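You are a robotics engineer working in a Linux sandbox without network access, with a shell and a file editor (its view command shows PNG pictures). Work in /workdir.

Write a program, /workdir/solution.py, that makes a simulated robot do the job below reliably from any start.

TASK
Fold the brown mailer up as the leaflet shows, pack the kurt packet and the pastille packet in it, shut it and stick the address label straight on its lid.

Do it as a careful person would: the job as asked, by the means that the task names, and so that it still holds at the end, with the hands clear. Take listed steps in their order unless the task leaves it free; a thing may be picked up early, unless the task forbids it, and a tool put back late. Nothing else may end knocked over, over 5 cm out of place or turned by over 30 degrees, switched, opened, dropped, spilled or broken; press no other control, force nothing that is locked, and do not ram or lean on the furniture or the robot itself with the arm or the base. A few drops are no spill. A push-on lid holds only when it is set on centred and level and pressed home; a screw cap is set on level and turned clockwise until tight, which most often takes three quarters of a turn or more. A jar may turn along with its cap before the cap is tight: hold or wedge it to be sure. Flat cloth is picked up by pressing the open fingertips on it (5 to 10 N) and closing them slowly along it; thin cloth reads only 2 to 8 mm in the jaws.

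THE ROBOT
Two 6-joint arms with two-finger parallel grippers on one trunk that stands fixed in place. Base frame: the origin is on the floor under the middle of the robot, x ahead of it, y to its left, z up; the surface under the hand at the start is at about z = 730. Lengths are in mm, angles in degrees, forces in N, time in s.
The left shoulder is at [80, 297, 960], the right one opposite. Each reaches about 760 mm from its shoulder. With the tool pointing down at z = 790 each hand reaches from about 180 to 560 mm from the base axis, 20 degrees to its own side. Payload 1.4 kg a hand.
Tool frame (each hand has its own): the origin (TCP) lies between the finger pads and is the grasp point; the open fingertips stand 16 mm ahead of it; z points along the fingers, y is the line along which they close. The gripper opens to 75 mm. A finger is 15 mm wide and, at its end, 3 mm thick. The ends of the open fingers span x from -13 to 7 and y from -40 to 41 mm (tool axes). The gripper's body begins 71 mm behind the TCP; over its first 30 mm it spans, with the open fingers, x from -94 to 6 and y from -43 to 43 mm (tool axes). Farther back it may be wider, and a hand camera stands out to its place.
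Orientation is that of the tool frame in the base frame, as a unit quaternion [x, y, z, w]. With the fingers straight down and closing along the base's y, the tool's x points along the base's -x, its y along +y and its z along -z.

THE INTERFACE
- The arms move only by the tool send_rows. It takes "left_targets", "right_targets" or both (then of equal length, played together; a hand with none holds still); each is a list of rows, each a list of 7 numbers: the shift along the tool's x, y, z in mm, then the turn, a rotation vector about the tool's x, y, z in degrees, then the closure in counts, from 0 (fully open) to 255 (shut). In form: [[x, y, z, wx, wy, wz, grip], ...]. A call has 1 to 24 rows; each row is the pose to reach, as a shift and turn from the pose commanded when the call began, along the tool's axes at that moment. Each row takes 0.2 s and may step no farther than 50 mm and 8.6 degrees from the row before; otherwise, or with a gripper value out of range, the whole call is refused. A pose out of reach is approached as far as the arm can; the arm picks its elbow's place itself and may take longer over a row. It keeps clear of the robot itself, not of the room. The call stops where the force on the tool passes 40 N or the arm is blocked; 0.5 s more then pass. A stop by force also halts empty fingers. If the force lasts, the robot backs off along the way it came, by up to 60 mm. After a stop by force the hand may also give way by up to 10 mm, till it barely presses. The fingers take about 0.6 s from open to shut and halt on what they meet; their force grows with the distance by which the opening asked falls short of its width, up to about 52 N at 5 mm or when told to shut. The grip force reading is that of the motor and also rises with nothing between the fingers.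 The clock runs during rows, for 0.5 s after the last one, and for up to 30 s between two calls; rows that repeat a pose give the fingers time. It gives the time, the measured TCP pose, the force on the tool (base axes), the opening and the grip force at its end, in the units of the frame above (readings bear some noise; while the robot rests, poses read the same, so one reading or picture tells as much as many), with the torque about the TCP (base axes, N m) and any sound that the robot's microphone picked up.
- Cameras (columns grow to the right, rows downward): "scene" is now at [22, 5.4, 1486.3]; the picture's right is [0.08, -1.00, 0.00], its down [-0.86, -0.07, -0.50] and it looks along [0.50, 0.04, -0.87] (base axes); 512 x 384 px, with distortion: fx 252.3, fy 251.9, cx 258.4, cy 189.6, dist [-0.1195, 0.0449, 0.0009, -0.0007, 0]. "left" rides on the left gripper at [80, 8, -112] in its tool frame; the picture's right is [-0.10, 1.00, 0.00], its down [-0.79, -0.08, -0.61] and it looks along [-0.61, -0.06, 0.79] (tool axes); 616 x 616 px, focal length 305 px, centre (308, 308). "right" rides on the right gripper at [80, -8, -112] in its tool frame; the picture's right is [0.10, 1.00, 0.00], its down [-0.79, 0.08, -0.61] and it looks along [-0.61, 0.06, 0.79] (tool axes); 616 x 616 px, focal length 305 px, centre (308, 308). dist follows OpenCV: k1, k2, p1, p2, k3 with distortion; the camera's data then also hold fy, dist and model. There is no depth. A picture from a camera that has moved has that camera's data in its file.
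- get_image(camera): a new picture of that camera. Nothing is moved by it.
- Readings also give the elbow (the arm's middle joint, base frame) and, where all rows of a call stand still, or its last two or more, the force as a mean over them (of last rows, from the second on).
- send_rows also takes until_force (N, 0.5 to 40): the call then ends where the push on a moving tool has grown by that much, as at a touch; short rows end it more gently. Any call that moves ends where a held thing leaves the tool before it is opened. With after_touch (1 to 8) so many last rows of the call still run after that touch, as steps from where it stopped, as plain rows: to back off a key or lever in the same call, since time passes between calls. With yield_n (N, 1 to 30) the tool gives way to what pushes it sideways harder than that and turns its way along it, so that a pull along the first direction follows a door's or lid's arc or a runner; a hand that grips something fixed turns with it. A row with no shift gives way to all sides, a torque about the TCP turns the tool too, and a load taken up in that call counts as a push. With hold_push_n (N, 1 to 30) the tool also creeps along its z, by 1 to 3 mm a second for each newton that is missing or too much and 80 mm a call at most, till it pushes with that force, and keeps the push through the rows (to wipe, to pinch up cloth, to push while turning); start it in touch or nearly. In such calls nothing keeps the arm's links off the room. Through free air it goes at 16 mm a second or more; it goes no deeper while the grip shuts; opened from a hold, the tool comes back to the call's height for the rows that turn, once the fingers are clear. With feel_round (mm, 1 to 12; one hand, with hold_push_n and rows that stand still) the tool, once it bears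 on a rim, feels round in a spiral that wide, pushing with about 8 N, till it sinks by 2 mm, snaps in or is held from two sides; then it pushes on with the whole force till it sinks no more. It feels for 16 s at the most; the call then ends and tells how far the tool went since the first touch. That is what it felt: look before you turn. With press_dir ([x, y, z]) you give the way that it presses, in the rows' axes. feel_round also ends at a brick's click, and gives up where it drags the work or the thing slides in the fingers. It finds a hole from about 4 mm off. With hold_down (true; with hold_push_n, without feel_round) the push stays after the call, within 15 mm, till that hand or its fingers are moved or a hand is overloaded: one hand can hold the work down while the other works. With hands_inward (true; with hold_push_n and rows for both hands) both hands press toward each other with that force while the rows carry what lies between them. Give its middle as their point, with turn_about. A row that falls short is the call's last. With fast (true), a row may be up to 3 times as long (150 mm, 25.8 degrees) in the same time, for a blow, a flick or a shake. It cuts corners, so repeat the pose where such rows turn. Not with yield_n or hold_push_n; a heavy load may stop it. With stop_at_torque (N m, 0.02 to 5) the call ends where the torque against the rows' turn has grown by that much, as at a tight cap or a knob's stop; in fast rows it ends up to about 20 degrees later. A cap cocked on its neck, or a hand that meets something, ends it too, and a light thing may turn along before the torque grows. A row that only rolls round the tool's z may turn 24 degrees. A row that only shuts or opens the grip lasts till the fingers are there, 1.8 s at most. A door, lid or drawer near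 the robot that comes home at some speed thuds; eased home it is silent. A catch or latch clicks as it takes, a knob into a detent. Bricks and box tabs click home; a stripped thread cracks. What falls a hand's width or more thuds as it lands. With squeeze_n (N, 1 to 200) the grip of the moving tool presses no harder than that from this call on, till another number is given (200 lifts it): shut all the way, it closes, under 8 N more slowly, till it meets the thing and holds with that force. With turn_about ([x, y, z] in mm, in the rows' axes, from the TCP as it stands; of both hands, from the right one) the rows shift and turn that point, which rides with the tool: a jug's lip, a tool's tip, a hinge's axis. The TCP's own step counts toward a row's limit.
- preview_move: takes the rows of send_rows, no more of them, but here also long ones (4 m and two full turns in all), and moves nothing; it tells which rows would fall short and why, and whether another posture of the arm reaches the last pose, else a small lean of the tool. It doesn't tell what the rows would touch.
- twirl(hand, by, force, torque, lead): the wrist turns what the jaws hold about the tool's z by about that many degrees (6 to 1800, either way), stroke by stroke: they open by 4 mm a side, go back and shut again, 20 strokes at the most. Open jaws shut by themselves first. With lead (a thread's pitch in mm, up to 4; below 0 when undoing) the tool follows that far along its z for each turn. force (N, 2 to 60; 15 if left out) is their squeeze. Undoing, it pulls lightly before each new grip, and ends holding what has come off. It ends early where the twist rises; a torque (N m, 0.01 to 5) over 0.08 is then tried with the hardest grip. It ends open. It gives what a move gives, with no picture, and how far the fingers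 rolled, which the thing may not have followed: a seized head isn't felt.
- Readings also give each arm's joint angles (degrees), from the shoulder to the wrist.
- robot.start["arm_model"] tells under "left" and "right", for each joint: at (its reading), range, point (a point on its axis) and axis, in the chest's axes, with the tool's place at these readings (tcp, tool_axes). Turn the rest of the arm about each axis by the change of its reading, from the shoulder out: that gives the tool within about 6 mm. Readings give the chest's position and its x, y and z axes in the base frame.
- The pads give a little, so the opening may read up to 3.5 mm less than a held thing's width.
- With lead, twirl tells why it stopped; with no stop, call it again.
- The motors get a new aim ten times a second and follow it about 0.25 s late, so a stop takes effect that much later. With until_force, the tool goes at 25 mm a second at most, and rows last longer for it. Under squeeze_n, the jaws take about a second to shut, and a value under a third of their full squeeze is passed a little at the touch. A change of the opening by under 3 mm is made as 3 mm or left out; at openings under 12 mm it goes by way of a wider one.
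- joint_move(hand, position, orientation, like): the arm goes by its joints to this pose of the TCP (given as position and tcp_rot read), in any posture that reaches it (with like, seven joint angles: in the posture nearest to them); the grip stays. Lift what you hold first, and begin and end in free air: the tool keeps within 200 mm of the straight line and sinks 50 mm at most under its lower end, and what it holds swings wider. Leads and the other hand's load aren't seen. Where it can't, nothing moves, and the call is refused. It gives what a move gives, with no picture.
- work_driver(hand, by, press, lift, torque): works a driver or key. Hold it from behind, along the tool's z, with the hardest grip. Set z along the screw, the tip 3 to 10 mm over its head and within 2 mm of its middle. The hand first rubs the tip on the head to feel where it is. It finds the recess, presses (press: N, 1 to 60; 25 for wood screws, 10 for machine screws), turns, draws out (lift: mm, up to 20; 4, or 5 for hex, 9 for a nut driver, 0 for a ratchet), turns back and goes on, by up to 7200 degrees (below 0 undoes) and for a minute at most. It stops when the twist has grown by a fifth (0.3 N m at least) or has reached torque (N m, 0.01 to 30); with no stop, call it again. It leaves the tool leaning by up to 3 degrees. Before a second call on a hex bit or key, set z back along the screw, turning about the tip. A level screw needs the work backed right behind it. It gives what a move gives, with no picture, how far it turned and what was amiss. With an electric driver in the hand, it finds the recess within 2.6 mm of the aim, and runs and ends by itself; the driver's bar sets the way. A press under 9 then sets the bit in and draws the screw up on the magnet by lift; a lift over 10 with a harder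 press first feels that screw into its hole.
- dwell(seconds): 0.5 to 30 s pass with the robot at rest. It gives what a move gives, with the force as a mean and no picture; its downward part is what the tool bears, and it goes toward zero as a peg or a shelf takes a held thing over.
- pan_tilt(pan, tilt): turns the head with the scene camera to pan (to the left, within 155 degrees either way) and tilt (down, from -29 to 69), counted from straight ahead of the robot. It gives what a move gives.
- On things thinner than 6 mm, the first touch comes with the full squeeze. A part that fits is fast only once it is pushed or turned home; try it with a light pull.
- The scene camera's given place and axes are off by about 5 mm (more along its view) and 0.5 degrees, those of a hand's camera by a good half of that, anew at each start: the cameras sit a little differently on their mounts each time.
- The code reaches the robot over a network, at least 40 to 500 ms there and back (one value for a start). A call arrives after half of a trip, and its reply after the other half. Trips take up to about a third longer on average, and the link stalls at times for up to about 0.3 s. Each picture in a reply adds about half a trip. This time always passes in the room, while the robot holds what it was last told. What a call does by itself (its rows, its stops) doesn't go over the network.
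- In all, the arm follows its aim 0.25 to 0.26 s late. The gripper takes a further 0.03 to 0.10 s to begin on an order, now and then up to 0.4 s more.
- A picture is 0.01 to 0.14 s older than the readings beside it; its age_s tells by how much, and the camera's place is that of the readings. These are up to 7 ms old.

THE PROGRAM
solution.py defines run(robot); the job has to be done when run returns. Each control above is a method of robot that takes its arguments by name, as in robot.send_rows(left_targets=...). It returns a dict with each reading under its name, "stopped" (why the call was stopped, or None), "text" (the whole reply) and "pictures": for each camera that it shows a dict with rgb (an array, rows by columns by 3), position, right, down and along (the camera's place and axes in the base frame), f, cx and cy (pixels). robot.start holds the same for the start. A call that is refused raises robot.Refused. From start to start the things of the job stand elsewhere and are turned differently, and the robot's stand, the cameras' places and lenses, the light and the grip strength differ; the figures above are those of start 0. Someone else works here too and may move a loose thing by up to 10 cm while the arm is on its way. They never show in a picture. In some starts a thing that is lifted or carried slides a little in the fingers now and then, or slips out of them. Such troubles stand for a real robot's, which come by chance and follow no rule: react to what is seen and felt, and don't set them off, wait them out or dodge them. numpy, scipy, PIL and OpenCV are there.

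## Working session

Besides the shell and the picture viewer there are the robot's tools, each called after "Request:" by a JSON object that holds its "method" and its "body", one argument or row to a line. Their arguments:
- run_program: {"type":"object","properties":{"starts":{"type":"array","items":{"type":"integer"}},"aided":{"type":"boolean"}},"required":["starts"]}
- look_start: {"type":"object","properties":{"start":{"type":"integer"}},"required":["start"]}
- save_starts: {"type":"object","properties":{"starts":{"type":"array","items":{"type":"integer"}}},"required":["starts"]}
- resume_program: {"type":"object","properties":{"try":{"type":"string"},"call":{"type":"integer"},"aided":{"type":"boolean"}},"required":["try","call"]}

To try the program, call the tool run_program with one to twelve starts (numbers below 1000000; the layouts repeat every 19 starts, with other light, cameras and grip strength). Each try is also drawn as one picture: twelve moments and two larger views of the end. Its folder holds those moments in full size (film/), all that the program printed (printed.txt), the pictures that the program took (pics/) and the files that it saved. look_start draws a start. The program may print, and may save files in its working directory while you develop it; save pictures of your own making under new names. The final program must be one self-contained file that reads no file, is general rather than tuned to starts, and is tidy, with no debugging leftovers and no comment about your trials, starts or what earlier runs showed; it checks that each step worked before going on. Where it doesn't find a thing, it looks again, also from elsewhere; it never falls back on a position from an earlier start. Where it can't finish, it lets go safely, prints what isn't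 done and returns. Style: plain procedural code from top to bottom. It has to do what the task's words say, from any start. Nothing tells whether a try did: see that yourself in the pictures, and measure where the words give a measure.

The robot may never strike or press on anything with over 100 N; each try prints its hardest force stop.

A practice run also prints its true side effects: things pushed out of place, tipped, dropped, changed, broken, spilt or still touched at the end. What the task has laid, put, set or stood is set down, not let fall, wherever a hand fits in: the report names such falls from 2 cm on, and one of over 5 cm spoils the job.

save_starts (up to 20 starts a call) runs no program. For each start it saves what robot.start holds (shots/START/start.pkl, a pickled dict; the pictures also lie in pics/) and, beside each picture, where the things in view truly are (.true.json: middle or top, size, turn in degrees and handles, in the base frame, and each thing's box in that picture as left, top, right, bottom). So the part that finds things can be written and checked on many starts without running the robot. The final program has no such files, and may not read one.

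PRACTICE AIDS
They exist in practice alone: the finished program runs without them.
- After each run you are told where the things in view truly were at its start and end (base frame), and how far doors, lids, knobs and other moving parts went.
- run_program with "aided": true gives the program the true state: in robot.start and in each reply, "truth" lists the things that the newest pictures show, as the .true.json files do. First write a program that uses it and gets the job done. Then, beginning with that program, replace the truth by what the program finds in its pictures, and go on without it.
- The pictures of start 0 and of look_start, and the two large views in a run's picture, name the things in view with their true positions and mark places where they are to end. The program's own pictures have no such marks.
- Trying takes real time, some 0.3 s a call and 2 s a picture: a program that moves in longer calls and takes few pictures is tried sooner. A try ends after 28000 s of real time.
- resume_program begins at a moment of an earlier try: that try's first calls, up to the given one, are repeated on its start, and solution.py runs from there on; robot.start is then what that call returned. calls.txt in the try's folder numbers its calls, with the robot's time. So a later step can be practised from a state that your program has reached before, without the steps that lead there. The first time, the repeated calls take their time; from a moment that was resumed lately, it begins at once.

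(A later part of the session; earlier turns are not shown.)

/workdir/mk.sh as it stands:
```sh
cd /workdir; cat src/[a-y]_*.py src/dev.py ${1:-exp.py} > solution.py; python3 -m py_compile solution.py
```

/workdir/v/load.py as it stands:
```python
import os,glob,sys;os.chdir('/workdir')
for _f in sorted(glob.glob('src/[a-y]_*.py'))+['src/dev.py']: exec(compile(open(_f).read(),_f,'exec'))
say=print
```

```bash
cd /workdir && cat src/g_fold.py src/dev.py; cat v/dry.py v/d1.py
```

```text
# ---------------------------------------------------------------- folding

def pin(h, p, R, load):
    """Holds the mailer down with shut fingertips."""
    return [way(p + 10 * UP, R), way(p + 3 * UP, R), way(p, R, -load / 3 * UP), way(p, R, -load * 2 / 3 * UP), way(p, R, -load * UP, hold=1)]


def unpin(h):
    at_rest = stay(h, force=(0, 0, 0))
    return [stay(h, force=S.arm[h].force / 2), at_rest, way(at_rest.p + 15 * UP, at_rest.R)]


def outward(name):
    return along(*PANELS[name].out)


def finger(R, out, opening=75.0):
    """The inner corner of the end of the finger on that side."""
    return vec(4.5, np.sign(R[:, 1] @ out) * opening / 2, 16)


def swung(name, edge, angle, reach=1.0, under=0.0):
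    """A point of a panel, a share of the way from its crease to the given edge, with the panel at this angle."""
    panel, edge = PANELS[name], vec(*edge, CARD / 2)
    p = edge - panel.out * ((edge - panel.crease) @ panel.out) * (1 - reach) - under * UP
    return on_panel(name, p, **{name: angle})


def lift_edge(h, name, edge):
    """Presses a finger against a flat panel's edge and raises it by friction, while the other hand holds against it."""
    out, other = outward(name), OTHER[h]
    R, start = slanted(out, 12), swung(name, edge, 0, under=1)
    holding = stay(other)
    fly({h: route(h, start + 9 * out + 22 * UP, R, opening=75, point=finger(R, out), over=TABLE + 110)})
    acting = [way(start + 9 * out + z * UP, R) for z in (10, 4)] + [way(start + 9 * out, R, -2.5 * UP, hold=1)]
    acting += [way(start + gap * out, R, -2.5 * UP - push * out) for gap, push in ((5, 2.5), (1, 4.5), (0, 7), (0, 7))]
    for a in (0, 5, 12, 20, 30, 40, 50, 60):
        radial, square = cos(a) * out + sin(a) * UP, cos(a) * UP - sin(a) * out
        acting.append(way(swung(name, edge, a, under=0.5), R, -5.5 * radial + min(1.5, a / 15) * square))
    acting += [way(swung(name, edge, 45), R, -2 * (out + UP)), way(swung(name, edge, 32), R), way(swung(name, edge, 28, 1.35), R)]
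    against = [way(holding.p, holding.R, holding.force + max(0, -w.force @ out - 1.5) * out) for w in acting for _ in range(w.hold + 1)]
    move({h: acting, other: against})


def sweep(h, name, edge, start, end):
    """Folds a raised panel over with the inner face of an open finger."""
    out = outward(name)
    R = slanted(out, 22)
    ways = [way(swung(name, edge, start, 1.3, 6), R, point=finger(R, out)), way(swung(name, edge, 0, 1.1) + 6 * UP, R, hold=1)]
    for a in np.linspace(start, end, 12):
        square = cos(a) * UP - sin(a) * out
        ways.append(way(swung(name, edge, a, 0.78, np.interp(a, (start, 78), (12, 2))), R, square * a / 35))
    ways += [way(ways[-1].p, R, ways[-1].force * 1.3, hold=1)]
    ways += [way(swung(name, edge, a, 0.8, 2), R) for a in np.linspace(end, 55, 5)[1:]]
    move({h: ways + [way(ways[-1].p + 60 * UP, R)]})


def raise_back():
    front, back = outward('front'), outward('back')
    R = slanted(front, 48, 12)
    fly({'right': route('right', at(0, -35, 25), R, opening=0, over=TABLE + 110)})
    move({'right': pin('right', at(0, -35, CARD), R, 12)})
    lift_edge('left', 'tuck', (0, 308))
    S.box['tuck'] = 25
    look({'x': 4, 'y': 4, 'yaw': 2, 'tuck': 15, 'lid': 3}, ('scene', 'left'))
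    R = slanted(back, 52, 20)
    fly({'left': route('left', at(0, 325, 25), R, opening=0)})
    ways = [way(at(0, 315, 8), R, hold=1), way(at(0, 295, 6), R)]
    for s, a, b in ((228, 3, 2), (222, 9, 6), (215, 16, 11), (210, 23, 16), (205, 30, 21), (200, 37, 25), (170, 42, 22), (140, 47, 18), (110, 52, 14), (80, 57, 9)):
        ways.append(way(on_panel('lid', (0, 64 + s, -2), back=a, lid=b), R, step=50))
    for a in np.linspace(62, 135, 8):
        ways.append(way(swung('back', (0, 127), a, 0.8, 3), R, (cos(a) * UP - sin(a) * back) * a / 35))
    ways += [way(ways[-1].p, R, ways[-1].force * 1.3, hold=1)]
    ways += [way(swung('back', (0, 127), a, 0.8, 3), R) for a in np.linspace(135, 60, 5)[1:]]
    move({'left': ways + [way(at(0, 170, 70), R), way(at(0, 230, 130), R)]})
    move({'right': unpin('right')})
    S.box.update(back=73, lid=8)
    fly({'right': route('right', at(0, -150, 110), slanted(front, 12), opening=75)})
    look({'x': 4, 'y': 4, 'yaw': 2, 'back': 12, 'lid': 12, 'tuck': 12})

# ---- development helpers
import os,re,pickle,time
np.set_printoptions(precision=1,suppress=True,linewidth=220)
def say(*a):
    open('log.txt','a').write(' '.join(str(x) for x in a)+'\n')
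def note(r):
    extra=[l for l in r['text'].split('\n') if l.strip() and not l.startswith(('time_s','left_','right_','chest','head','stops so','left joints allow','right joints allow'))]
    if extra: say('  TEXT',r['time_s'],[e[:230] for e in extra])
    if 'truth' in r: S.truth=r['truth']
def start_no():
    m=re.search(r'start(\d+)',os.getcwd());return int(m.group(1)) if m else None
def truth(): return {t['name'].replace('brown mailer ',''):t for t in getattr(S,'truth',None) or S.robot.start.get('truth',[])}
def snap(c):
    r=S.robot.get_image(camera=c)
    if 'truth' in r: S.truth=r['truth']
    return r['pictures'][c]
def M(*p): return apply(S.M,p)
def Md(*d): return S.M[:3,:3]@np.array(d,float)
def true_frame():
    m=truth()['brown mailer'];S.M=pose([m['centre'][0],m['centre'][1],730],rz(m['yaw']))
SHORT={'front wall':'F','back wall':'B','lid':'lid','tuck flap':'tuck'}
for _s in('left','right'):
    for _a,_b in(('front ear','fe'),('back ear','be'),('outer wall','o'),('wall top','t'),('inner wall','i'),('lid wing','w')): SHORT[_s+' '+_a]=_b+_s[0].upper()
def angles(): return {SHORT.get(k,k):round(v['now']) for k,v in truth().items() if abs(v.get('now',0))>1}
def rep(h,tag=''):
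    m=truth().get('brown mailer',{})
    say(tag,h[0],'t',S.last['time_s'],'at',apply(inverse(S.M),where(h)),'dq',true_joints(h)-S.arm[h].aim,'F',S.M[:3,:3].T@S.last[h+'_ft_force'],'w',width(h),m.get('centre'),m.get('yaw'),m.get('tilt'),str(angles()).replace("'",''))
def checkpoint(name):
    d={k:v for k,v in vars(S).items() if k not in('robot',)}
    pickle.dump(d,open(f'/workdir/ck/{start_no()}_{S.last["time_s"]:.1f}.pkl','wb'));say('CHECKPOINT',name,S.last['time_s'])
def restore(robot):
    import glob
    t=robot.start['time_s']
    if t<0.5: return False
    fs=glob.glob(f'/workdir/ck/{start_no()}_*.pkl');f=min(fs,key=lambda f:(round(abs(float(f.rsplit('_',1)[1][:-4])-t),1),-os.path.getmtime(f)))
    vars(S).update(pickle.load(open(f,'rb')));S.robot=robot;say('RESTORED',f,t);return True
def get_picture(name): return snap(name)
LONG={'front wall':'front','back wall':'back','lid':'lid','tuck flap':'tuck'}
for _s in('left','right'):
    for _a,_b in(('front ear','front ear'),('back ear','back ear'),('outer wall','outer'),('wall top','top'),('inner wall','inner'),('lid wing','wing')): LONG[_s+' '+_a]=_s+' '+_b
def true_box():
    t=truth();b=dict(getattr(S,'box',None) or flat_blank(0,0,0));m=t.get('brown mailer')
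    if m: b.update(x=m['centre'][0],y=m['centre'][1],yaw=m['yaw'])
    b.update({LONG[k]:v['now'] for k,v in t.items() if k in LONG});return b
def draw_fit(view,box,camera=None,size=400):
    camera=camera_pose(view) if camera is None else camera;im=view.rgb.copy();k=3 if view.name=='scene' else 1
    if hasattr(view,'kind'): im[view.kind==0]=im[view.kind==0]//2+[0,0,70]
    e=find_edges(view,camera,box,3) if hasattr(view,'kind') else None
    im=cv2.resize(im,None,fx=k,fy=k,interpolation=cv2.INTER_CUBIC)
    for T,slab in zip(frames(box).values(),SLABS): cv2.polylines(im,[np.rint(((pixels(view,camera,apply(T,slab.mean(0)))+.5)*k-.5).clip(-4000,4000)).astype(np.int32)],True,(255,255,0),1)
    if e:
        for p in e.uv: cv2.circle(im,tuple(np.rint((p+.5)*k-.5).astype(int).tolist()),2,(0,255,0),-1)
    if k==3:
        u,v=((pixels(view,camera,vec(box['x']+30,box['y'],760)))*3).astype(int);u=np.clip(u,308,1228);v=np.clip(v,308,844);im=im[v-308:v+308,u-308:u+308]
    else: im=im[::-1,::-1]
    return cv2.resize(im,(size,size),interpolation=cv2.INTER_AREA)
def sheet(ims,path,cols=4):
    ims=list(ims)+[ims[0]*0]*(-len(ims)%cols);cv2.imwrite(path,np.vstack([np.hstack(ims[i:i+cols]) for i in range(0,len(ims),cols)])[...,::-1])
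def seen(views,spread,doubt,share):
    t=true_box();S.nlook=getattr(S,'nlook',0)+1
    say('  LOOK',S.nlook,'t%.0f'%S.last['time_s'],'share %.2f'%share,' '.join('%s %.0f±%.1f(%.0f)'%(n,S.box[n],doubt[n],t[n]) for n in spread))
    sheet([draw_fit(v,S.box) for v in views],'look%02d.jpg'%S.nlook,len(views))
    pickle.dump(([SimpleNamespace(**{k:x for k,x in vars(v).items() if k not in('red','light','kind')}) for v in views],S.err,S.mount,S.box,t,spread),open('look%02d.pkl'%S.nlook,'wb'))
_move=move
def rel(h): return apply(inverse(frames(S.box)['base']),where(h))
def brief(tag=''):
    m=truth().get('brown mailer',{});B=inverse(frames(S.box)['base'])
    say('   ',tag,'t%.1f'%S.last['time_s'],*['%s aim%s off%s w%.0f'%(h[0],apply(B,stay(h).p).round().astype(int),(B[:3,:3]@(where(h)-stay(h).p)).round().astype(int),width(h)) for h in S.moved],'box',[round(v) for v in m.get('centre',[0,0,0])],m.get('yaw'),str(angles()).replace("'",'').replace(': ',''))
def move(ways,**o):
    k=getattr(S,'trace',0);S.moved=list(ways)
    if not k or o.get('until_force'): return _move(ways,**o)
    ways={h:[SimpleNamespace(**{**vars(w),'hold':0}) for w in(W if isinstance(W,list) else[W]) for _ in range(w.hold+1)] for h,W in ways.items()}
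    for i in range(0,max(map(len,ways.values())),k):
        try: _move({h:W[i:i+k] for h,W in ways.items() if W[i:i+k]},**o)
        finally: brief('row%d'%(i+k))
exec(open('/workdir/v/load.py').read())
# dry run: prints the least room along each move
def panel_points(box):
    P=[]
    for (n,p),T in zip(PANELS.items(),frames(box).values()):
        o=p.outline;g=np.mgrid[o[:,0].min():o[:,0].max():8,o[:,1].min():o[:,1].max():8].reshape(2,-1).T
        g=[q for q in g if cv2.pointPolygonTest(o.astype(np.float32),tuple(q),False)>=0];P.append(apply(T,np.insert(np.vstack([o]+g),2,1.5,axis=1)))
    return np.vstack(P)
import inspect
def go(ways,**o):
    plans={h:plan_rows(h,w if isinstance(w,list) else [w]) for h,w in ways.items()};worst={}
    PP=panel_points(S.box)
    for i in range(max(map(len,plans.values()))):
        for h,pl in plans.items(): S.arm[h]=pl[min(i,len(pl)-1)]
        B={h:balls(h,S.arm[h].aim,S.arm[h].opening) for h in SIDE};C={h:balls(h,plain_joints(h,S.arm[h].sent),S.arm[h].opening) for h in SIDE}
        for h in plans:
            b=B[h];hi=b[b[:,2]-b[:,3]<TABLE+78]
            for k,v in dict(joint=joint_margin(plain_joints(h,S.arm[h].sent)),stand=gap_to_block(C[h],vec(-300,-400,805),vec(168,400,897)),table=(b[2:,2]-b[2:,3]).min()-TABLE,arms=gap_between(C[h],C[OTHER[h]]),
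                obst=(on_map(S.clear,hi)-hi[:,3]).min() if len(hi) else 999,box=gap_between(b[6:],np.insert(PP,3,0,axis=1))).items(): worst[h[0]+k]=min(worst.get(h[0]+k,999),v)
    S.rows=getattr(S,'rows',0)+i+1+4
    lim=dict(joint=5,stand=22,table=4,arms=15,obst=10,box=5)
    bad={k:round(v) for k,v in worst.items() if v<lim[k[1:]]}
    if bad or VERB: print('   ',[f.function for f in inspect.stack()[1:4] if f.function not in('move','fly','_move')][0],inspect.stack()[2].lineno,'rows',i+1,bad)
    return True
def move(w,**o): go(w)
def look(*a,**k): return 1
def where(h,point=None): return apply(tool_pose(h,S.arm[h].aim),S.arm[h].point if point is None else point)
def say(*a):
    if a[0]=='beyond reach': return
VERB=False
def setup(f,place='first_place'):
    vars(S).update(pickle.load(open(f,'rb')));plan_places();S.box=flat_blank(*getattr(S,place));S.unsure=set();S.rows=0
    S.arm={h:SimpleNamespace(point=TIP,opening=0.,aim=joints_for(h,(400,150*SIDE[h],930),DOWN),lead=np.zeros(6),trim=np.zeros(6),force=np.zeros(3)) for h in SIDE}
    for h in SIDE: S.arm[h].sent=chain(h,S.arm[h].aim)[0]
    print(f[-6:-4],getattr(S,place))
exec(open('/workdir/v/dry.py').read())
for f in ('21','24','29'):
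    setup(f'v/survey{f}.pkl');raise_back();print(S.rows)
```

```bash
cd /workdir && sh mk.sh
```

```text
(no output)
```

Request:
{"method": "run_program", "body": {
  "starts": [37,29,22],
  "aided": true
}}

```text
start 37: the program ran to its end; ended at 146 s after 100 calls; force stops 0; side effects: none; picture: runs/022_start37/film.png
truly, at the start (base frame, mm): brown mailer middle [443.0, 67.0, 731.0], turned -123.0 degrees; kurt packet middle [291.0, 396.0, 740.0], turned -94.0 degrees; brown mailer inside top [446.0, 65.0, 733.0], turned -123.0 degrees; pastille packet middle [337.0, 253.0, 739.0], turned 94.0 degrees; address label middle [480.0, -373.0, 805.0], turned -71.0 degrees; brown mailer right front ear middle [296.0, 15.0, 731.0], turned to -0.0 degrees (shut 90.0, open 0.0); brown mailer right inner wall middle [333.0, -99.0, 731.0], turned to 0.0 degrees (shut 90.0, open 0.0); brown mailer right wall top middle [352.0, -71.0, 731.0], turned to 0.0 degrees (shut 90.0, open 0.0); brown mailer right outer wall middle [371.0, -42.0, 731.0], turned to 0.0 degrees (shut 90.0, open 0.0); brown mailer front wall middle [363.0, 119.0, 731.0], turned to 0.0 degrees (shut 90.0, open 0.0); brown mailer right back ear middle [453.0, -88.0, 731.0], turned to 0.0 degrees (shut 90.0, open 0.0); brown mailer left front ear middle [432.0, 222.0, 731.0], turned to -0.0 degrees (shut 90.0, open 0.0); brown mailer back wall middle [522.0, 14.0, 731.0], turned to -0.0 degrees (shut 90.0, open 0.0); brown mailer right lid wing middle [541.0, -130.0, 731.0], turned to 0.0 degrees (shut 90.0, open 0.0); brown mailer left outer wall middle [514.0, 175.0, 731.0], turned to 0.0 degrees (shut 90.0, open 0.0); brown mailer left wall top middle [533.0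, 204.0, 731.0], turned to 0.0 degrees (shut 90.0, open 0.0)
truly, at the end (base frame, mm): brown mailer middle [379.0, 77.0, 731.0], turned -115.0 degrees; kurt packet middle [292.0, 398.0, 740.0], turned -92.0 degrees; brown mailer inside top [383.0, 75.0, 733.0], turned -115.0 degrees; pastille packet middle [430.0, 413.0, 739.0], turned 100.0 degrees; address label middle [480.0, -373.0, 805.0], turned -71.0 degrees; brown mailer left inner wall middle [459.0, 249.0, 774.0], turned to 0.2 degrees (shut 90.0, open 0.0); brown mailer left wall top middle [446.0, 221.0, 759.0], turned to -0.1 degrees (shut 90.0, open 0.0); brown mailer left outer wall middle [432.0, 192.0, 745.0], turned to 24.6 degrees (shut 90.0, open 0.0); brown mailer right back ear middle [412.0, -75.0, 732.0], turned to 0.0 degrees (shut 90.0, open 0.0); brown mailer right inner wall middle [295.0, -104.0, 732.0], turned to 0.2 degrees (shut 90.0, open 0.0); brown mailer right wall top middle [310.0, -73.0, 732.0], turned to 0.3 degrees (shut 90.0, open 0.0); brown mailer right lid wing middle [506.0, -104.0, 732.0], turned to 0.9 degrees (shut 90.0, open 0.0); brown mailer left back ear middle [516.0, 149.0, 732.0], turned to 0.0 degrees (shut 90.0, open 0.0); brown mailer right outer wall middle [324.0, -41.0, 732.0], turned to 0.2 degrees (shut 90.0, open 0.0); brown mailer left front ear middle [345.0, 228.0, 732.0], turned to 0.1 degrees (shut 90.0, open 0.0); brown mailer back wall middle [466.0, 37.0, 732.0], turned to 0.0 degrees (shut 90.0, open 0.0)
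truly, parts that move: brown mailer right front ear turns from 90 (shut) to 0 (open) degrees: -0 at the start, -0 to 1.2 on the way, 1.2 at the end; brown mailer right inner wall turns from 90 (shut) to 0 (open) degrees: 0 at the start, 0 to 0.2 on the way, 0.2 at the end; brown mailer right wall top turns from 90 (shut) to 0 (open) degrees: 0 at the start, -0.2 to 0.4 on the way, 0.3 at the end; brown mailer right outer wall turns from 90 (shut) to 0 (open) degrees: 0 at the start, 0 to 0.8 on the way, 0.2 at the end; brown mailer front wall turns from 90 (shut) to 0 (open) degrees: 0 at the start, 0 to 0.2 on the way, 0.2 at the end; brown mailer right back ear turns from 90 (shut) to 0 (open) degrees: 0 at the start, 0 to 0.8 on the way, 0 at the end; brown mailer left front ear turns from 90 (shut) to 0 (open) degrees: -0 at the start, -0 to 0.1 on the way, 0.1 at the end; brown mailer back wall turns from 90 (shut) to 0 (open) degrees: -0 at the start, -0 to 0.8 on the way, 0 at the end

start 29: the program ran to its end; ended at 147 s after 100 calls; force stops 0; side effects: none; picture: runs/022_start29/film.png
truly, at the start (base frame, mm): brown mailer middle [356.0, 103.0, 731.0], turned -91.0 degrees; kurt packet middle [402.0, 444.0, 740.0], turned -34.0 degrees; brown mailer inside top [360.0, 103.0, 733.0], turned -91.0 degrees; pastille packet middle [514.0, 293.0, 739.0], turned 78.0 degrees; address label middle [439.0, -247.0, 805.0], turned -73.0 degrees; brown mailer left inner wall middle [360.0, 302.0, 731.0], turned to 0.0 degrees (shut 90.0, open 0.0); brown mailer right front ear middle [259.0, -19.0, 731.0], turned to -0.0 degrees (shut 90.0, open 0.0); brown mailer left wall top middle [359.0, 268.0, 731.0], turned to 0.0 degrees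 (shut 90.0, open 0.0); brown mailer left outer wall middle [359.0, 233.0, 731.0], turned to 0.0 degrees (shut 90.0, open 0.0); brown mailer right outer wall middle [353.0, -27.0, 731.0], turned to 0.0 degrees (shut 90.0, open 0.0); brown mailer front wall middle [260.0, 105.0, 731.0], turned to 0.0 degrees (shut 90.0, open 0.0); brown mailer right wall top middle [352.0, -62.0, 731.0], turned to 0.0 degrees (shut 90.0, open 0.0); brown mailer left front ear middle [264.0, 228.0, 731.0], turned to -0.0 degrees (shut 90.0, open 0.0); brown mailer right inner wall middle [351.0, -96.0, 731.0], turned to 0.0 degrees (shut 90.0, open 0.0); brown mailer left back ear middle [453.0, 224.0, 731.0], turned to 0.0 degrees (shut 90.0, open 0.0); brown mailer right back ear middle [447.0, -23.0, 731.0], turned to 0.0 degrees (shut 90.0, open 0.0)
truly, at the end (base frame, mm): brown mailer middle [389.0, 44.0, 732.0], turned -8.0 degrees; kurt packet middle [408.0, 480.0, 740.0], turned -32.0 degrees; brown mailer inside top [390.0, 48.0, 733.0], turned -8.0 degrees; pastille packet middle [523.0, 433.0, 739.0], turned 87.0 degrees; address label middle [439.0, -247.0, 805.0], turned -73.0 degrees; brown mailer front wall middle [375.0, -50.0, 732.0], turned to 0.1 degrees (shut 90.0, open 0.0); brown mailer tuck flap middle [430.0, 321.0, 732.0], turned to -0.1 degrees (shut 90.0, open 0.0); brown mailer lid middle [417.0, 232.0, 732.0], turned to -0.0 degrees (shut 90.0, open 0.0); brown mailer right front ear middle [498.0, -67.0, 732.0], turned to 0.2 degrees (shut 90.0, open 0.0); brown mailer right lid wing middle [526.0, 217.0, 732.0], turned to 0.6 degrees (shut 90.0, open 0.0); brown mailer left lid wing middle [308.0, 249.0, 732.0], turned to 0.5 degrees (shut 90.0,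 open 0.0); brown mailer left front ear middle [253.0, -31.0, 732.0], turned to 0.3 degrees (shut 90.0, open 0.0); label feeder middle [470.0, -237.0, 767.0], turned -73.0 degrees; brown mailer back wall middle [403.0, 139.0, 732.0], turned to 0.0 degrees (shut 90.0, open 0.0); brown mailer right outer wall middle [518.0, 26.0, 732.0], turned to -0.0 degrees (shut 90.0, open 0.0); brown mailer left outer wall middle [261.0, 63.0, 732.0], turned to 0.0 degrees (shut 90.0, open 0.0)
truly, parts that move: brown mailer left inner wall turns from 90 (shut) to 0 (open) degrees: 0 at the start, 0 to 0 on the way, -0 at the end; brown mailer right front ear turns from 90 (shut) to 0 (open) degrees: -0 at the start, -0 to 0.2 on the way, 0.2 at the end; brown mailer left wall top turns from 90 (shut) to 0 (open) degrees: 0 at the start, 0 to 0 on the way, -0 at the end; brown mailer left outer wall turns from 90 (shut) to 0 (open) degrees: 0 at the start, 0 to 0 on the way, 0 at the end; brown mailer right outer wall turns from 90 (shut) to 0 (open) degrees: 0 at the start, 0 to 0.1 on the way, -0 at the end; brown mailer front wall turns from 90 (shut) to 0 (open) degrees: 0 at the start, 0 to 0.1 on the way, 0.1 at the end; brown mailer right wall top turns from 90 (shut) to 0 (open) degrees: 0 at the start, 0 to 0.3 on the way, 0.2 at the end; brown mailer left front ear turns from 90 (shut) to 0 (open) degrees: -0 at the start, -0 to 0.3 on the way, 0.3 at the end

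start 22: the program ran to its end; ended at 120 s after 95 calls; force stops 0; side effects: none; picture: runs/022_start22/film.png
truly, at the start (base frame, mm): brown mailer middle [503.0, -78.0, 731.0], turned 48.0 degrees; kurt packet middle [394.0, 370.0, 740.0], turned 1.0 degrees; brown mailer inside top [500.0, -76.0, 733.0], turned 48.0 degrees; pastille packet middle [515.0, 479.0, 739.0], turned -69.0 degrees; address label middle [405.0, -359.0, 805.0], turned -104.0 degrees; brown mailer right lid wing middle [437.0, 132.0, 731.0], turned to 0.0 degrees (shut 90.0, open 0.0); brown mailer tuck flap middle [297.0, 110.0, 731.0], turned to -0.0 degrees (shut 90.0, open 0.0); brown mailer lid middle [364.0, 50.0, 731.0], turned to -0.0 degrees (shut 90.0, open 0.0); brown mailer left lid wing middle [288.0, -31.0, 731.0], turned to 0.0 degrees (shut 90.0, open 0.0); brown mailer left back ear middle [350.0, -106.0, 731.0], turned to 0.0 degrees (shut 90.0, open 0.0); brown mailer right back ear middle [517.0, 76.0, 731.0], turned to 0.0 degrees (shut 90.0, open 0.0); brown mailer left wall top middle [392.0, -200.0, 731.0], turned to 0.0 degrees (shut 90.0, open 0.0); brown mailer left inner wall middle [369.0, -225.0, 731.0], turned to 0.0 degrees (shut 90.0, open 0.0); brown mailer left outer wall middle [415.0, -174.0, 731.0], turned to 0.0 degrees (shut 90.0, open 0.0); brown mailer back wall middle [433.0, -14.0, 731.0], turned to -0.0 degrees (shut 90.0, open 0.0); brown mailer right outer wall middle [591.0, 17.0, 731.0], turned to 0.0 degrees (shut 90.0, open 0.0)
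truly, at the end (base frame, mm): brown mailer middle [430.0, -17.0, 732.0], turned 0.0 degrees; kurt packet middle [387.0, 403.0, 740.0], turned 5.0 degrees; brown mailer inside top [430.0, -13.0, 733.0], turned 0.0 degrees; pastille packet middle [515.0, 479.0, 739.0], turned -69.0 degrees; address label middle [405.0, -359.0, 805.0], turned -104.0 degrees; brown mailer front wall middle [431.0, -113.0, 732.0], turned to 0.2 degrees (shut 90.0, open 0.0); brown mailer tuck flap middle [429.0, 262.0, 731.0], turned to -0.0 degrees (shut 90.0, open 0.0); brown mailer lid middle [429.0, 172.0, 732.0], turned to 0.0 degrees (shut 90.0, open 0.0); brown mailer right front ear middle [554.0, -111.0, 732.0], turned to 0.3 degrees (shut 90.0, open 0.0); brown mailer right lid wing middle [540.0, 174.0, 732.0], turned to 0.4 degrees (shut 90.0, open 0.0); brown mailer left front ear middle [307.0, -112.0, 732.0], turned to 0.2 degrees (shut 90.0, open 0.0); brown mailer left lid wing middle [319.0, 173.0, 732.0], turned to 0.4 degrees (shut 90.0, open 0.0); brown mailer back wall middle [430.0, 78.0, 732.0], turned to -0.1 degrees (shut 90.0, open 0.0); label feeder middle [437.0, -367.0, 767.0], turned -104.0 degrees; brown mailer right outer wall middle [560.0, -17.0, 732.0], turned to 0.1 degrees (shut 90.0, open 0.0); brown mailer left outer wall middle [300.0, -18.0, 732.0], turned to 0.1 degrees (shut 90.0, open 0.0)
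truly, parts that move: brown mailer right lid wing turns from 90 (shut) to 0 (open) degrees: 0 at the start, 0 to 0.4 on the way, 0.4 at the end; brown mailer tuck flap turns from 90 (shut) to 0 (open) degrees: -0 at the start, -0 to 1.2 on the way, -0 at the end; brown mailer lid turns from 90 (shut) to 0 (open) degrees: -0 at the start, -0 to 5.3 on the way, 0 at the end; brown mailer left lid wing turns from 90 (shut) to 0 (open) degrees: 0 at the start, 0 to 0.4 on the way, 0.4 at the end; brown mailer left back ear turns from 90 (shut) to 0 (open) degrees: 0 at the start, 0 to 0.4 on the way, 0.3 at the end; brown mailer right back ear turns from 90 (shut) to 0 (open) degrees: 0 at the start, 0 to 0.4 on the way, 0.3 at the end; brown mailer left wall top turns from 90 (shut) to 0 (open) degrees: 0 at the start, -0.1 to 0 on the way, -0 at the end; brown mailer left inner wall turns from 90 (shut) to 0 (open) degrees: 0 at the start, 0 to 0 on the way, -0 at the end
```

```bash
cd /workdir; for d in $(ls -d runs/022_*); do echo == $d; cut -c1-230 $d/log.txt | head -60; done
```

```text
== runs/022_start22
shares [0.81, 0.94, 0.93, 0.93, 0.82, 0.97, 0.99, 0.87, 0.94, 0.81, 0.88, 0.53, 0.87, 0.8, 0.77]
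places [410. -15.  -4.] [420.   0. -90.]
park kurt packet [385. 366. 751.] [370. 410. 751.]
park kurt packet [379. 400. 751.] [370. 410. 751.]
stroke to [410. -15.  -4.]
  LOOK 1 t55 share 0.20 x 397±0.7(457) y -43±0.5(-38) yaw 2±0.2(15)
stroke to [410. -15.  -4.]
  LOOK 2 t62 share 0.51 x 462±0.6(467) y -25±0.2(-23) yaw 9±0.1(11)
stroke to [410. -15.  -4.]
  LOOK 3 t68 share 0.39 x 437±0.8(446) y -24±0.3(-21) yaw 4±0.2(5)
stroke to [410. -15.  -4.]
  LOOK 4 t74 share 0.40 x 431±0.7(438) y -22±0.3(-19) yaw 2±0.2(3)
stroke to [410. -15.  -4.]
  LOOK 5 t80 share 0.47 x 430±0.7(433) y -18±0.3(-17) yaw -1±0.1(1)
stroke to [410. -15.  -4.]
  LOOK 6 t86 share 0.39 x 423±0.8(430) y -18±0.4(-16) yaw -0±0.2(0)
CHECKPOINT placed 85.6
    row3 t90.0 r aim[  0 -35   3] off[-2  2  5] w0 box [430, -16, 731] 0.0 {}
    row6 t91.2 r aim[  0 -35   3] off[0 2 4] w0 box [430, -16, 731] 0.0 {}
    row3 t94.2 l aim[  0 317   1] off[-3 -2  3] w75 r aim[  0 -35   3] off[-1  3  4] w0 box [430, -16, 731] 0.0 {}
    row6 t95.4 l aim[  0 309   1] off[-3  5  3] w75 r aim[  0 -35   3] off[-1  3  5] w0 box [430, -16, 731] 0.0 {}
    row9 t96.6 l aim[  0 308   1] off[-4  5  2] w75 r aim[  0 -35   3] off[-1  4  5] w0 box [430, -16, 731] 0.0 {}
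    row12 t97.8 l aim[  0 305  20] off[-3  0 -1] w75 r aim[  0 -35   3] off[-1  5  5] w0 box [430, -16, 731] 0.0 {lid2, B2}
    row15 t99.1 l aim[  0 288  44] off[-2 14 -7] w75 r aim[  0 -35   3] off[-1  5  5] w0 box [430, -16, 731] 0.0 {lid5, B4}
    row18 t100.3 l aim[  0 299  31] off[-4  7 -2] w75 r aim[  0 -35   3] off[1 3 5] w0 box [430, -16, 731] 0.0 {tuck1, lid4, B3}
    row21 t101.1 l aim[  0 319  37] off[-1  3 -3] w75 r aim[  0 -35   3] off[1 3 5] w0 box [430, -16, 731] 0.0 {tuck1}
  LOOK 7 t101 share 0.69 x 424±0.5(430) y -17±0.1(-16) yaw -0±0.1(0) tuck 3±1.4(1) lid -2±0.4(0)
    row3 t104.7 l aim[  0 295   6] off[-1  8  2] w0 box [430, -16, 731] 0.0 {}
    row6 t105.9 l aim[  0 262  85] off[ 1 -1  4] w0 box [430, -16, 731] 0.0 {}
    row9 t107.1 l aim[  0 182 159] off[-2 -2  1] w0 box [430, -16, 731] 0.0 {}
    row12 t108.3 l aim[  0 125  93] off[-7 -1 -6] w0 box [430, -16, 731] 0.0 {}
    row15 t109.5 l aim[ 0 82 49] off[  3 -11  10] w0 box [430, -16, 731] 0.0 {}
    row18 t110.7 l aim[ 0 55 51] off[-4 -9  5] w0 box [430, -16, 731] 0.0 {}
    row21 t112.1 l aim[ 0 30 39] off[-9 -4 -6] w0 box [430, -16, 731] 0.0 {}
    row24 t113.3 l aim[ 0 44 48] off[ 0  1 -1] w0 box [430, -16, 731] 0.0 {}
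    row27 t114.5 l aim[ 0 92 44] off[-1 -1  1] w0 box [430, -16, 731] 0.0 {}
    row30 t116.3 l aim[  0 230 130] off[11  4  2] w0 box [430, -16, 731] 0.0 {}
    row3 t117.5 r aim[ -1 -36  18] off[-4  3  3] w0 box [430, -16, 731] 0.0 {}
  LOOK 8 t119 share 0.76 x 422±0.4(430) y -20±0.1(-17) yaw 0±0.1(0) back 1±0.7(-0) lid -1±1.2(0) tuck -1±1.7(-0)
CHECKPOINT back 119.2
== runs/022_start29
shares [1.0, 1.0, 0.98, 0.98, 0.84, 0.97, 0.92, 1.0, 1.0, 0.99, 0.97, 1.0, 0.75, 0.87, 0.97]
places [410.   47.5  -4. ] [410. 120. -90.]
park kurt packet [397. 445. 751.] [400. 480. 751.]
beyond reach left [540.  294.7 840. ] [ 1.  75.6 12.8 91.4 90.  -1.3]
beyond reach left [540.  294.7 838. ] [ 1.  75.8 12.8 91.2 90.  -1.3]
beyond reach left [540.  294.7 838. ] [ 1.  75.8 12.8 91.2 90.  -1.3]
beyond reach left [540.  294.7 838. ] [ 1.  75.8 12.8 91.2 90.  -1.3]
park pastille packet [527. 296. 748.] [530. 440. 748.]
beyond reach left [533.8 294.8 840. ] [ 1.  75.4 12.8 91.6 90.  -1.3]
beyond reach left [520. 437. 840.] [-16.5  75.4  12.8  90.7  89.9  -1.6]
beyond reach left [520. 437. 838.] [-16.5  75.6  12.8  90.5  89.9  -1.6]
beyond reach left [520. 437. 838.] [-16.5  75.6  12.8  90.5  89.9  -1.6]
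beyond reach left [520. 437. 838.] [-16.5  75.6  12.8  90.5  89.9  -1.6]
beyond reach left [517.2 436.2 840. ] [-16.5  75.3  12.8  90.8  89.9  -1.6]
stroke to [410.   47.5  -4. ]
  LOOK 1 t65 share 0.16 x 429±1.0(384) y 40±1.2(81) yaw -22±0.3(-40)
stroke to [410.   47.5  -4. ]
  LOOK 2 t72 share 0.36 x 398±0.5(367) y 72±0.4(81) yaw -29±0.1(-32)
stroke to [410.   47.5  -4. ]
  LOOK 3 t80 share 0.39 x 394±0.5(372) y 54±0.3(58) yaw -19±0.1(-20)
stroke to [410.   47.5  -4. ]
  LOOK 4 t87 share 0.40 x 405±0.5(379) y 51±0.2(55) yaw -13±0.2(-15)
stroke to [410.   47.5  -4. ]
  LOOK 5 t93 share 0.44 x 406±0.4(382) y 49±0.2(52) yaw -11±0.1(-11)
stroke to [410.   47.5  -4. ]
  LOOK 6 t100 share 0.52 x 395±0.6(385) y 52±0.3(48) yaw -6±0.1(-9)
stroke to [410.   47.5  -4. ]
  LOOK 7 t107 share 0.41 x 409±0.7(389) y 48±0.3(48) yaw -8±0.2(-8)
CHECKPOINT placed 107.0
    row3 t112.3 r aim[  0 -35   3] off[1 2 3] w0 box [389, 48, 731] -8.0 {}
    row6 t113.6 r aim[  0 -35   3] off[2 2 2] w0 box [389, 48, 731] -8.0 {}
    row3 t117.1 l aim[  0 317   0] off[-4  1  0] w74 r aim[  0 -35   3] off[2 2 3] w0 box [389, 48, 731] -8.0 {}
    row6 t118.4 l aim[  0 309   0] off[-3  0  1] w74 r aim[  0 -35   3] off[0 3 3] w0 box [389, 48, 731] -8.0 {}
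    row9 t119.8 l aim[  0 308   1] off[-3 -4  1] w75 r aim[  0 -35   3] off[0 3 2] w0 box [389, 48, 731] -8.0 {}
    row12 t121.1 l aim[  0 305  20] off[-3 -2 -2] w75 r aim[  0 -35   3] off[0 4 3] w0 box [389, 48, 731] -8.0 {lid2, B2}
    row15 t122.5 l aim[  0 288  44] off[-3 11 -5] w75 r aim[  0 -35   3] off[1 3 3] w0 box [389, 48, 731] -8.0 {tuck1, lid6, B4}
    row18 t123.8 l aim[  0 299  31] off[-3  5  0] w74 r aim[  0 -35   3] off[1 3 2] w0 box [389, 48, 731] -8.0 {tuck1, lid2, B2}
    row21 t124.8 l aim[  0 319  37] off[4 2 3] w74 r aim[  0 -35   3] off[1 3 2] w0 box [389, 48, 731] -8.0 {tuck1}
  LOOK 8 t125 share 1.00 x 394±0.6(389) y 50±0.2(48) yaw -8±0.1(-8) tuck 1±1.7(1) lid -0±0.5(-0)
    row3 t129.0 l aim[  0 295   6] off[-1 10 -1] w0 box [389, 47, 731] -8.0 {}
    row6 t130.4 l aim[  0 262  85] off[1 1 5] w0 box [389, 47, 731] -8.0 {}
    row9 t131.8 l aim[  0 182 159] off[0 0 3] w0 box [389, 47, 731] -8.0 {}
    row12 t133.1 l aim[  0 125  93] off[-8 -2 -2] w0 box [389, 47, 731] -8.0 {}
    row15 t134.5 l aim[ 0 82 49] off[-4 -8  5] w0 box [389, 47, 731] -8.0 {}
    row18 t135.8 l aim[ 0 55 51] off[-6 -7  2] w0 box [389, 47, 731] -8.0 {}
    row21 t137.1 l aim[ 0 30 39] off[-12  -4  -7] w0 box [389, 47, 731] -8.0 {}
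    row24 t138.8 l aim[ 0 44 48] off[7 1 2] w0 box [389, 47, 731] -8.0 {}
    row27 t140.2 l aim[ 0 92 44] off[6 2 0] w0 box [389, 47, 731] -8.0 {}
    row30 t142.1 l aim[  0 230 130] off[ 4  3 -5] w0 box [389, 47, 731] -8.0 {}
    row3 t143.5 r aim[ 15 -34  18] off[-5 -1 -1] w0 box [389, 47, 731] -8.0 {}
  LOOK 9 t145 share 0.99 x 392±0.3(389) y 46±0.1(44) yaw -8±0.1(-8) back 2±0.4(0) lid -2±0.7(-0) tuck -3±1.4(-0)
CHECKPOINT back 145.4
== runs/022_start37
shares [1.0, 1.0, 0.99, 0.82, 0.81, 0.98, 1.0, 0.99, 1.0, 0.99, 0.99, 0.57, 0.74, 0.96, 0.82]
places [410. -15.  -4.] [420.   0. -90.]
park pastille packet [343. 248. 748.] [430. 410. 748.]
stroke to [410. -15.  -4.]
  LOOK 1 t56 share 0.16 x 383±0.6(339) y -6±1.0(17) yaw 9±0.4(-67)
stroke to [410. -15.  -4.]
  LOOK 2 t64 share 0.17 x 404±1.7(361) y -63±0.8(15) yaw 14±0.4(-74)
stroke to [410. -15.  -4.]
  LOOK 3 t72 share 0.17 x 428±1.4(380) y -44±0.7(52) yaw 15±0.3(-86)
stroke to [410. -15.  -4.]
  LOOK 4 t79 share 0.22 x 442±1.4(386) y -20±0.8(72) yaw 10±0.3(-96)
stroke to [410. -15.  -4.]
  LOOK 5 t86 share 0.20 x 426±1.0(382) y -19±0.4(79) yaw 4±0.2(-103)
stroke to [410. -15.  -4.]
  LOOK 6 t93 share 0.22 x 421±1.2(382) y -7±0.4(82) yaw 3±0.3(-106)
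stroke to [410. -15.  -4.]
  LOOK 7 t100 share 0.17 x 458±1.4(384) y -9±0.5(79) yaw 6±0.3(-110)
stroke to [410. -15.  -4.]
  LOOK 8 t106 share 0.13 x 408±0.5(374) y -3±0.5(78) yaw -5±0.2(-113)
CHECKPOINT placed 106.4
    row3 t111.7 r aim[  0 -35   3] off[1 4 5] w0 box [374, 79, 732] -113.0 {}
    row6 t113.1 r aim[  0 -35   3] off[2 5 4] w0 box [374, 79, 732] -113.0 {}
    row3 t116.6 l aim[  0 317   1] off[-5  0 -1] w75 r aim[  0 -35   3] off[1 5 4] w0 box [374, 79, 732] -113.0 {}
    row6 t118.0 l aim[  0 309   1] off[-5  5 -1] w75 r aim[  0 -35   3] off[2 6 5] w0 box [374, 79, 732] -113.0 {}
    row9 t119.3 l aim[  0 308   1] off[-4 -3 -1] w75 r aim[  0 -35   3] off[1 6 5] w0 box [374, 79, 732] -113.0 {}
    row12 t120.7 l aim[  0 305  20] off[ -2 -24  -2] w75 r aim[  0 -35   3] off[1 6 5] w0 box [373, 79, 732] -112.0 {tL1, iL1}
    row15 t122.0 l aim[  0 288  44] off[ -7 -25  -7] w75 r aim[  0 -35   3] off[2 6 5] w0 box [374, 79, 732] -112.0 {tL1, iL1}
    row18 t123.4 l aim[  0 299  31] off[ 0 -5  0] w75 r aim[  0 -35   3] off[2 5 5] w0 box [374, 79, 732] -112.0 {iL1, tL1}
    row21 t124.4 l aim[  0 319  37] off[ 1  0 -2] w75 r aim[  0 -35   3] off[2 5 5] w0 box [374, 79, 732] -112.0 {iL1, tL1}
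  LOOK 9 t124 share 0.31 x 426±1.1(374) y -13±0.7(79) yaw -12±0.2(-112) tuck 37±1.5(37) lid -6±1.0(-0)
    row3 t128.6 l aim[  0 295   6] off[-2  3 -3] w0 box [374, 79, 732] -112.0 {iL1, tL1}
    row6 t130.0 l aim[  0 262  85] off[2 1 3] w0 box [377, 80, 733] -114.0 {iL9, tL10, oL33}
    row9 t131.4 l aim[  0 182 159] off[-1  1  2] w0 box [379, 80, 732] -115.0 {oL25, feR1}
    row12 t132.8 l aim[  0 125  93] off[-8 -2 -3] w0 box [379, 80, 732] -115.0 {oL25}
    row15 t134.1 l aim[ 0 82 49] off[-1 -8  8] w0 box [379, 80, 732] -115.0 {oL25, feR1}
    row18 t135.4 l aim[ 0 55 51] off[-4 -9  6] w0 box [379, 80, 732] -115.0 {oL25, feR1}
    row21 t136.8 l aim[ 0 30 39] off[-12  -5  -9] w0 box [379, 80, 732] -115.0 {oL25, feR1}
    row24 t138.2 l aim[ 0 44 48] off[ 0  4 -8] w0 box [379, 80, 732] -115.0 {oL25, feR1}
    row27 t139.5 l aim[ 0 92 44] off[4 2 2] w0 box [379, 80, 732] -115.0 {oL25}
    row30 t141.5 l aim[  0 230 130] off[8 5 3] w0 box [379, 80, 732] -115.0 {oL25, feR1}
    row3 t142.8 r aim[-16 -29  18] off[-4  0  2] w0 box [379, 80, 731] -115.0 {oL25, feR1}
  LOOK 10 t145 share 0.13 x 435±1.4(379) y 3±0.9(77) yaw -8±0.4(-115) back 105±2.9(0) lid 26±3.7(26) tuck 55±1.8(55)
CHECKPOINT back 144.8
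```

View /workdir/runs/022_start22/film.png

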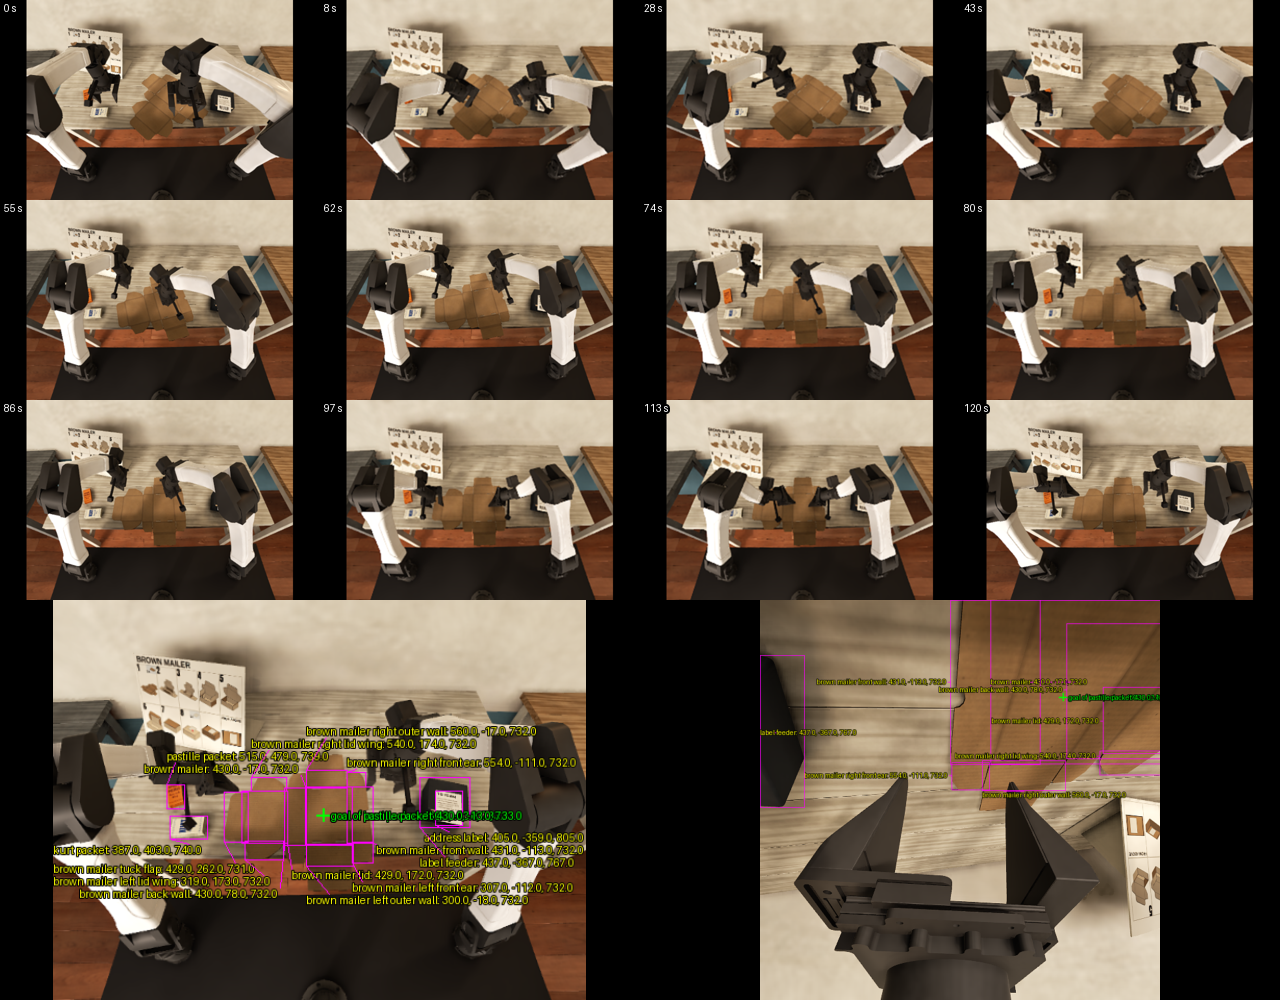

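```bash
cd /workdir && ls runs/022_start22 runs/022_start22/film; head -70 runs/022_start22/calls.txt | tail -42 | cut -c1-200; ls runs
```

```text
runs/022_start22:
calls.txt
film
film.png
log.txt
look01.jpg
look01.pkl
look02.jpg
look02.pkl
look03.jpg
look03.pkl
look04.jpg
look04.pkl
look05.jpg
look05.pkl
look06.jpg
look06.pkl
look07.jpg
look07.pkl
look08.jpg
look08.pkl
pics
printed.txt
solution.py

runs/022_start22/film:
00_0s.png
01_8s.png
02_28s.png
03_43s.png
04_55s.png
05_62s.png
06_74s.png
07_80s.png
08_86s.png
09_97s.png
10_113s.png
11_120s.png
29 38.7 s send_rows
30 38.8 s get_image
31 40.6 s send_rows
32 40.7 s get_image
33 42.8 s send_rows
34 45.8 s send_rows
35 47.8 s send_rows
36 47.9 s get_image
37 50.7 s send_rows
38 55.3 s send_rows
39 55.4 s get_image
40 55.6 s get_image
41 55.7 s get_image
42 58.2 s send_rows
43 61.5 s send_rows
44 61.6 s get_image
45 61.7 s get_image
46 61.9 s get_image
47 64.4 s send_rows
48 67.8 s send_rows
49 67.9 s get_image
50 68.1 s get_image
51 68.2 s get_image
52 70.5 s send_rows
53 73.7 s send_rows
54 73.8 s get_image
55 74.0 s get_image
56 74.1 s get_image
57 76.4 s send_rows
58 79.6 s send_rows
59 79.7 s get_image
60 79.9 s get_image
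61 80.0 s get_image
62 82.4 s send_rows
63 85.6 s send_rows
64 85.7 s get_image
65 85.8 s get_image
66 86.0 s get_image
67 88.8 s send_rows
68 90.0 s send_rows
69 91.2 s send_rows
70 93.0 s send_rows
002_start0
003_start0
004_start0
005_start0
005_start12
005_start7
007_start10
007_start29
007_start48
007_start67
008_start23
008_start4
008_start42
009_start12
009_start4
010_start12
010_start23
010_start31
010_start4
011_start1
011_start19
012_start12
012_start31
013_start12
013_start31
013_start50
014_start16
014_start35
014_start54
015_start16
015_start35
015_start54
016_start54
017_start54
018_start54
019_start16
019_start4
020_start54
021_start21
021_start22
021_start24
021_start26
021_start27
021_start28
021_start29
021_start37
022_start22
022_start29
022_start37
```

```bash
cd /workdir && python3 -c "
import cv2,numpy as np
ims=[cv2.imread('runs/022_start29/look%02d.jpg'%i) for i in (1,5,7)]
cv2.imwrite('v/a.jpg',np.vstack(ims))"
```

```text
(no output)
```

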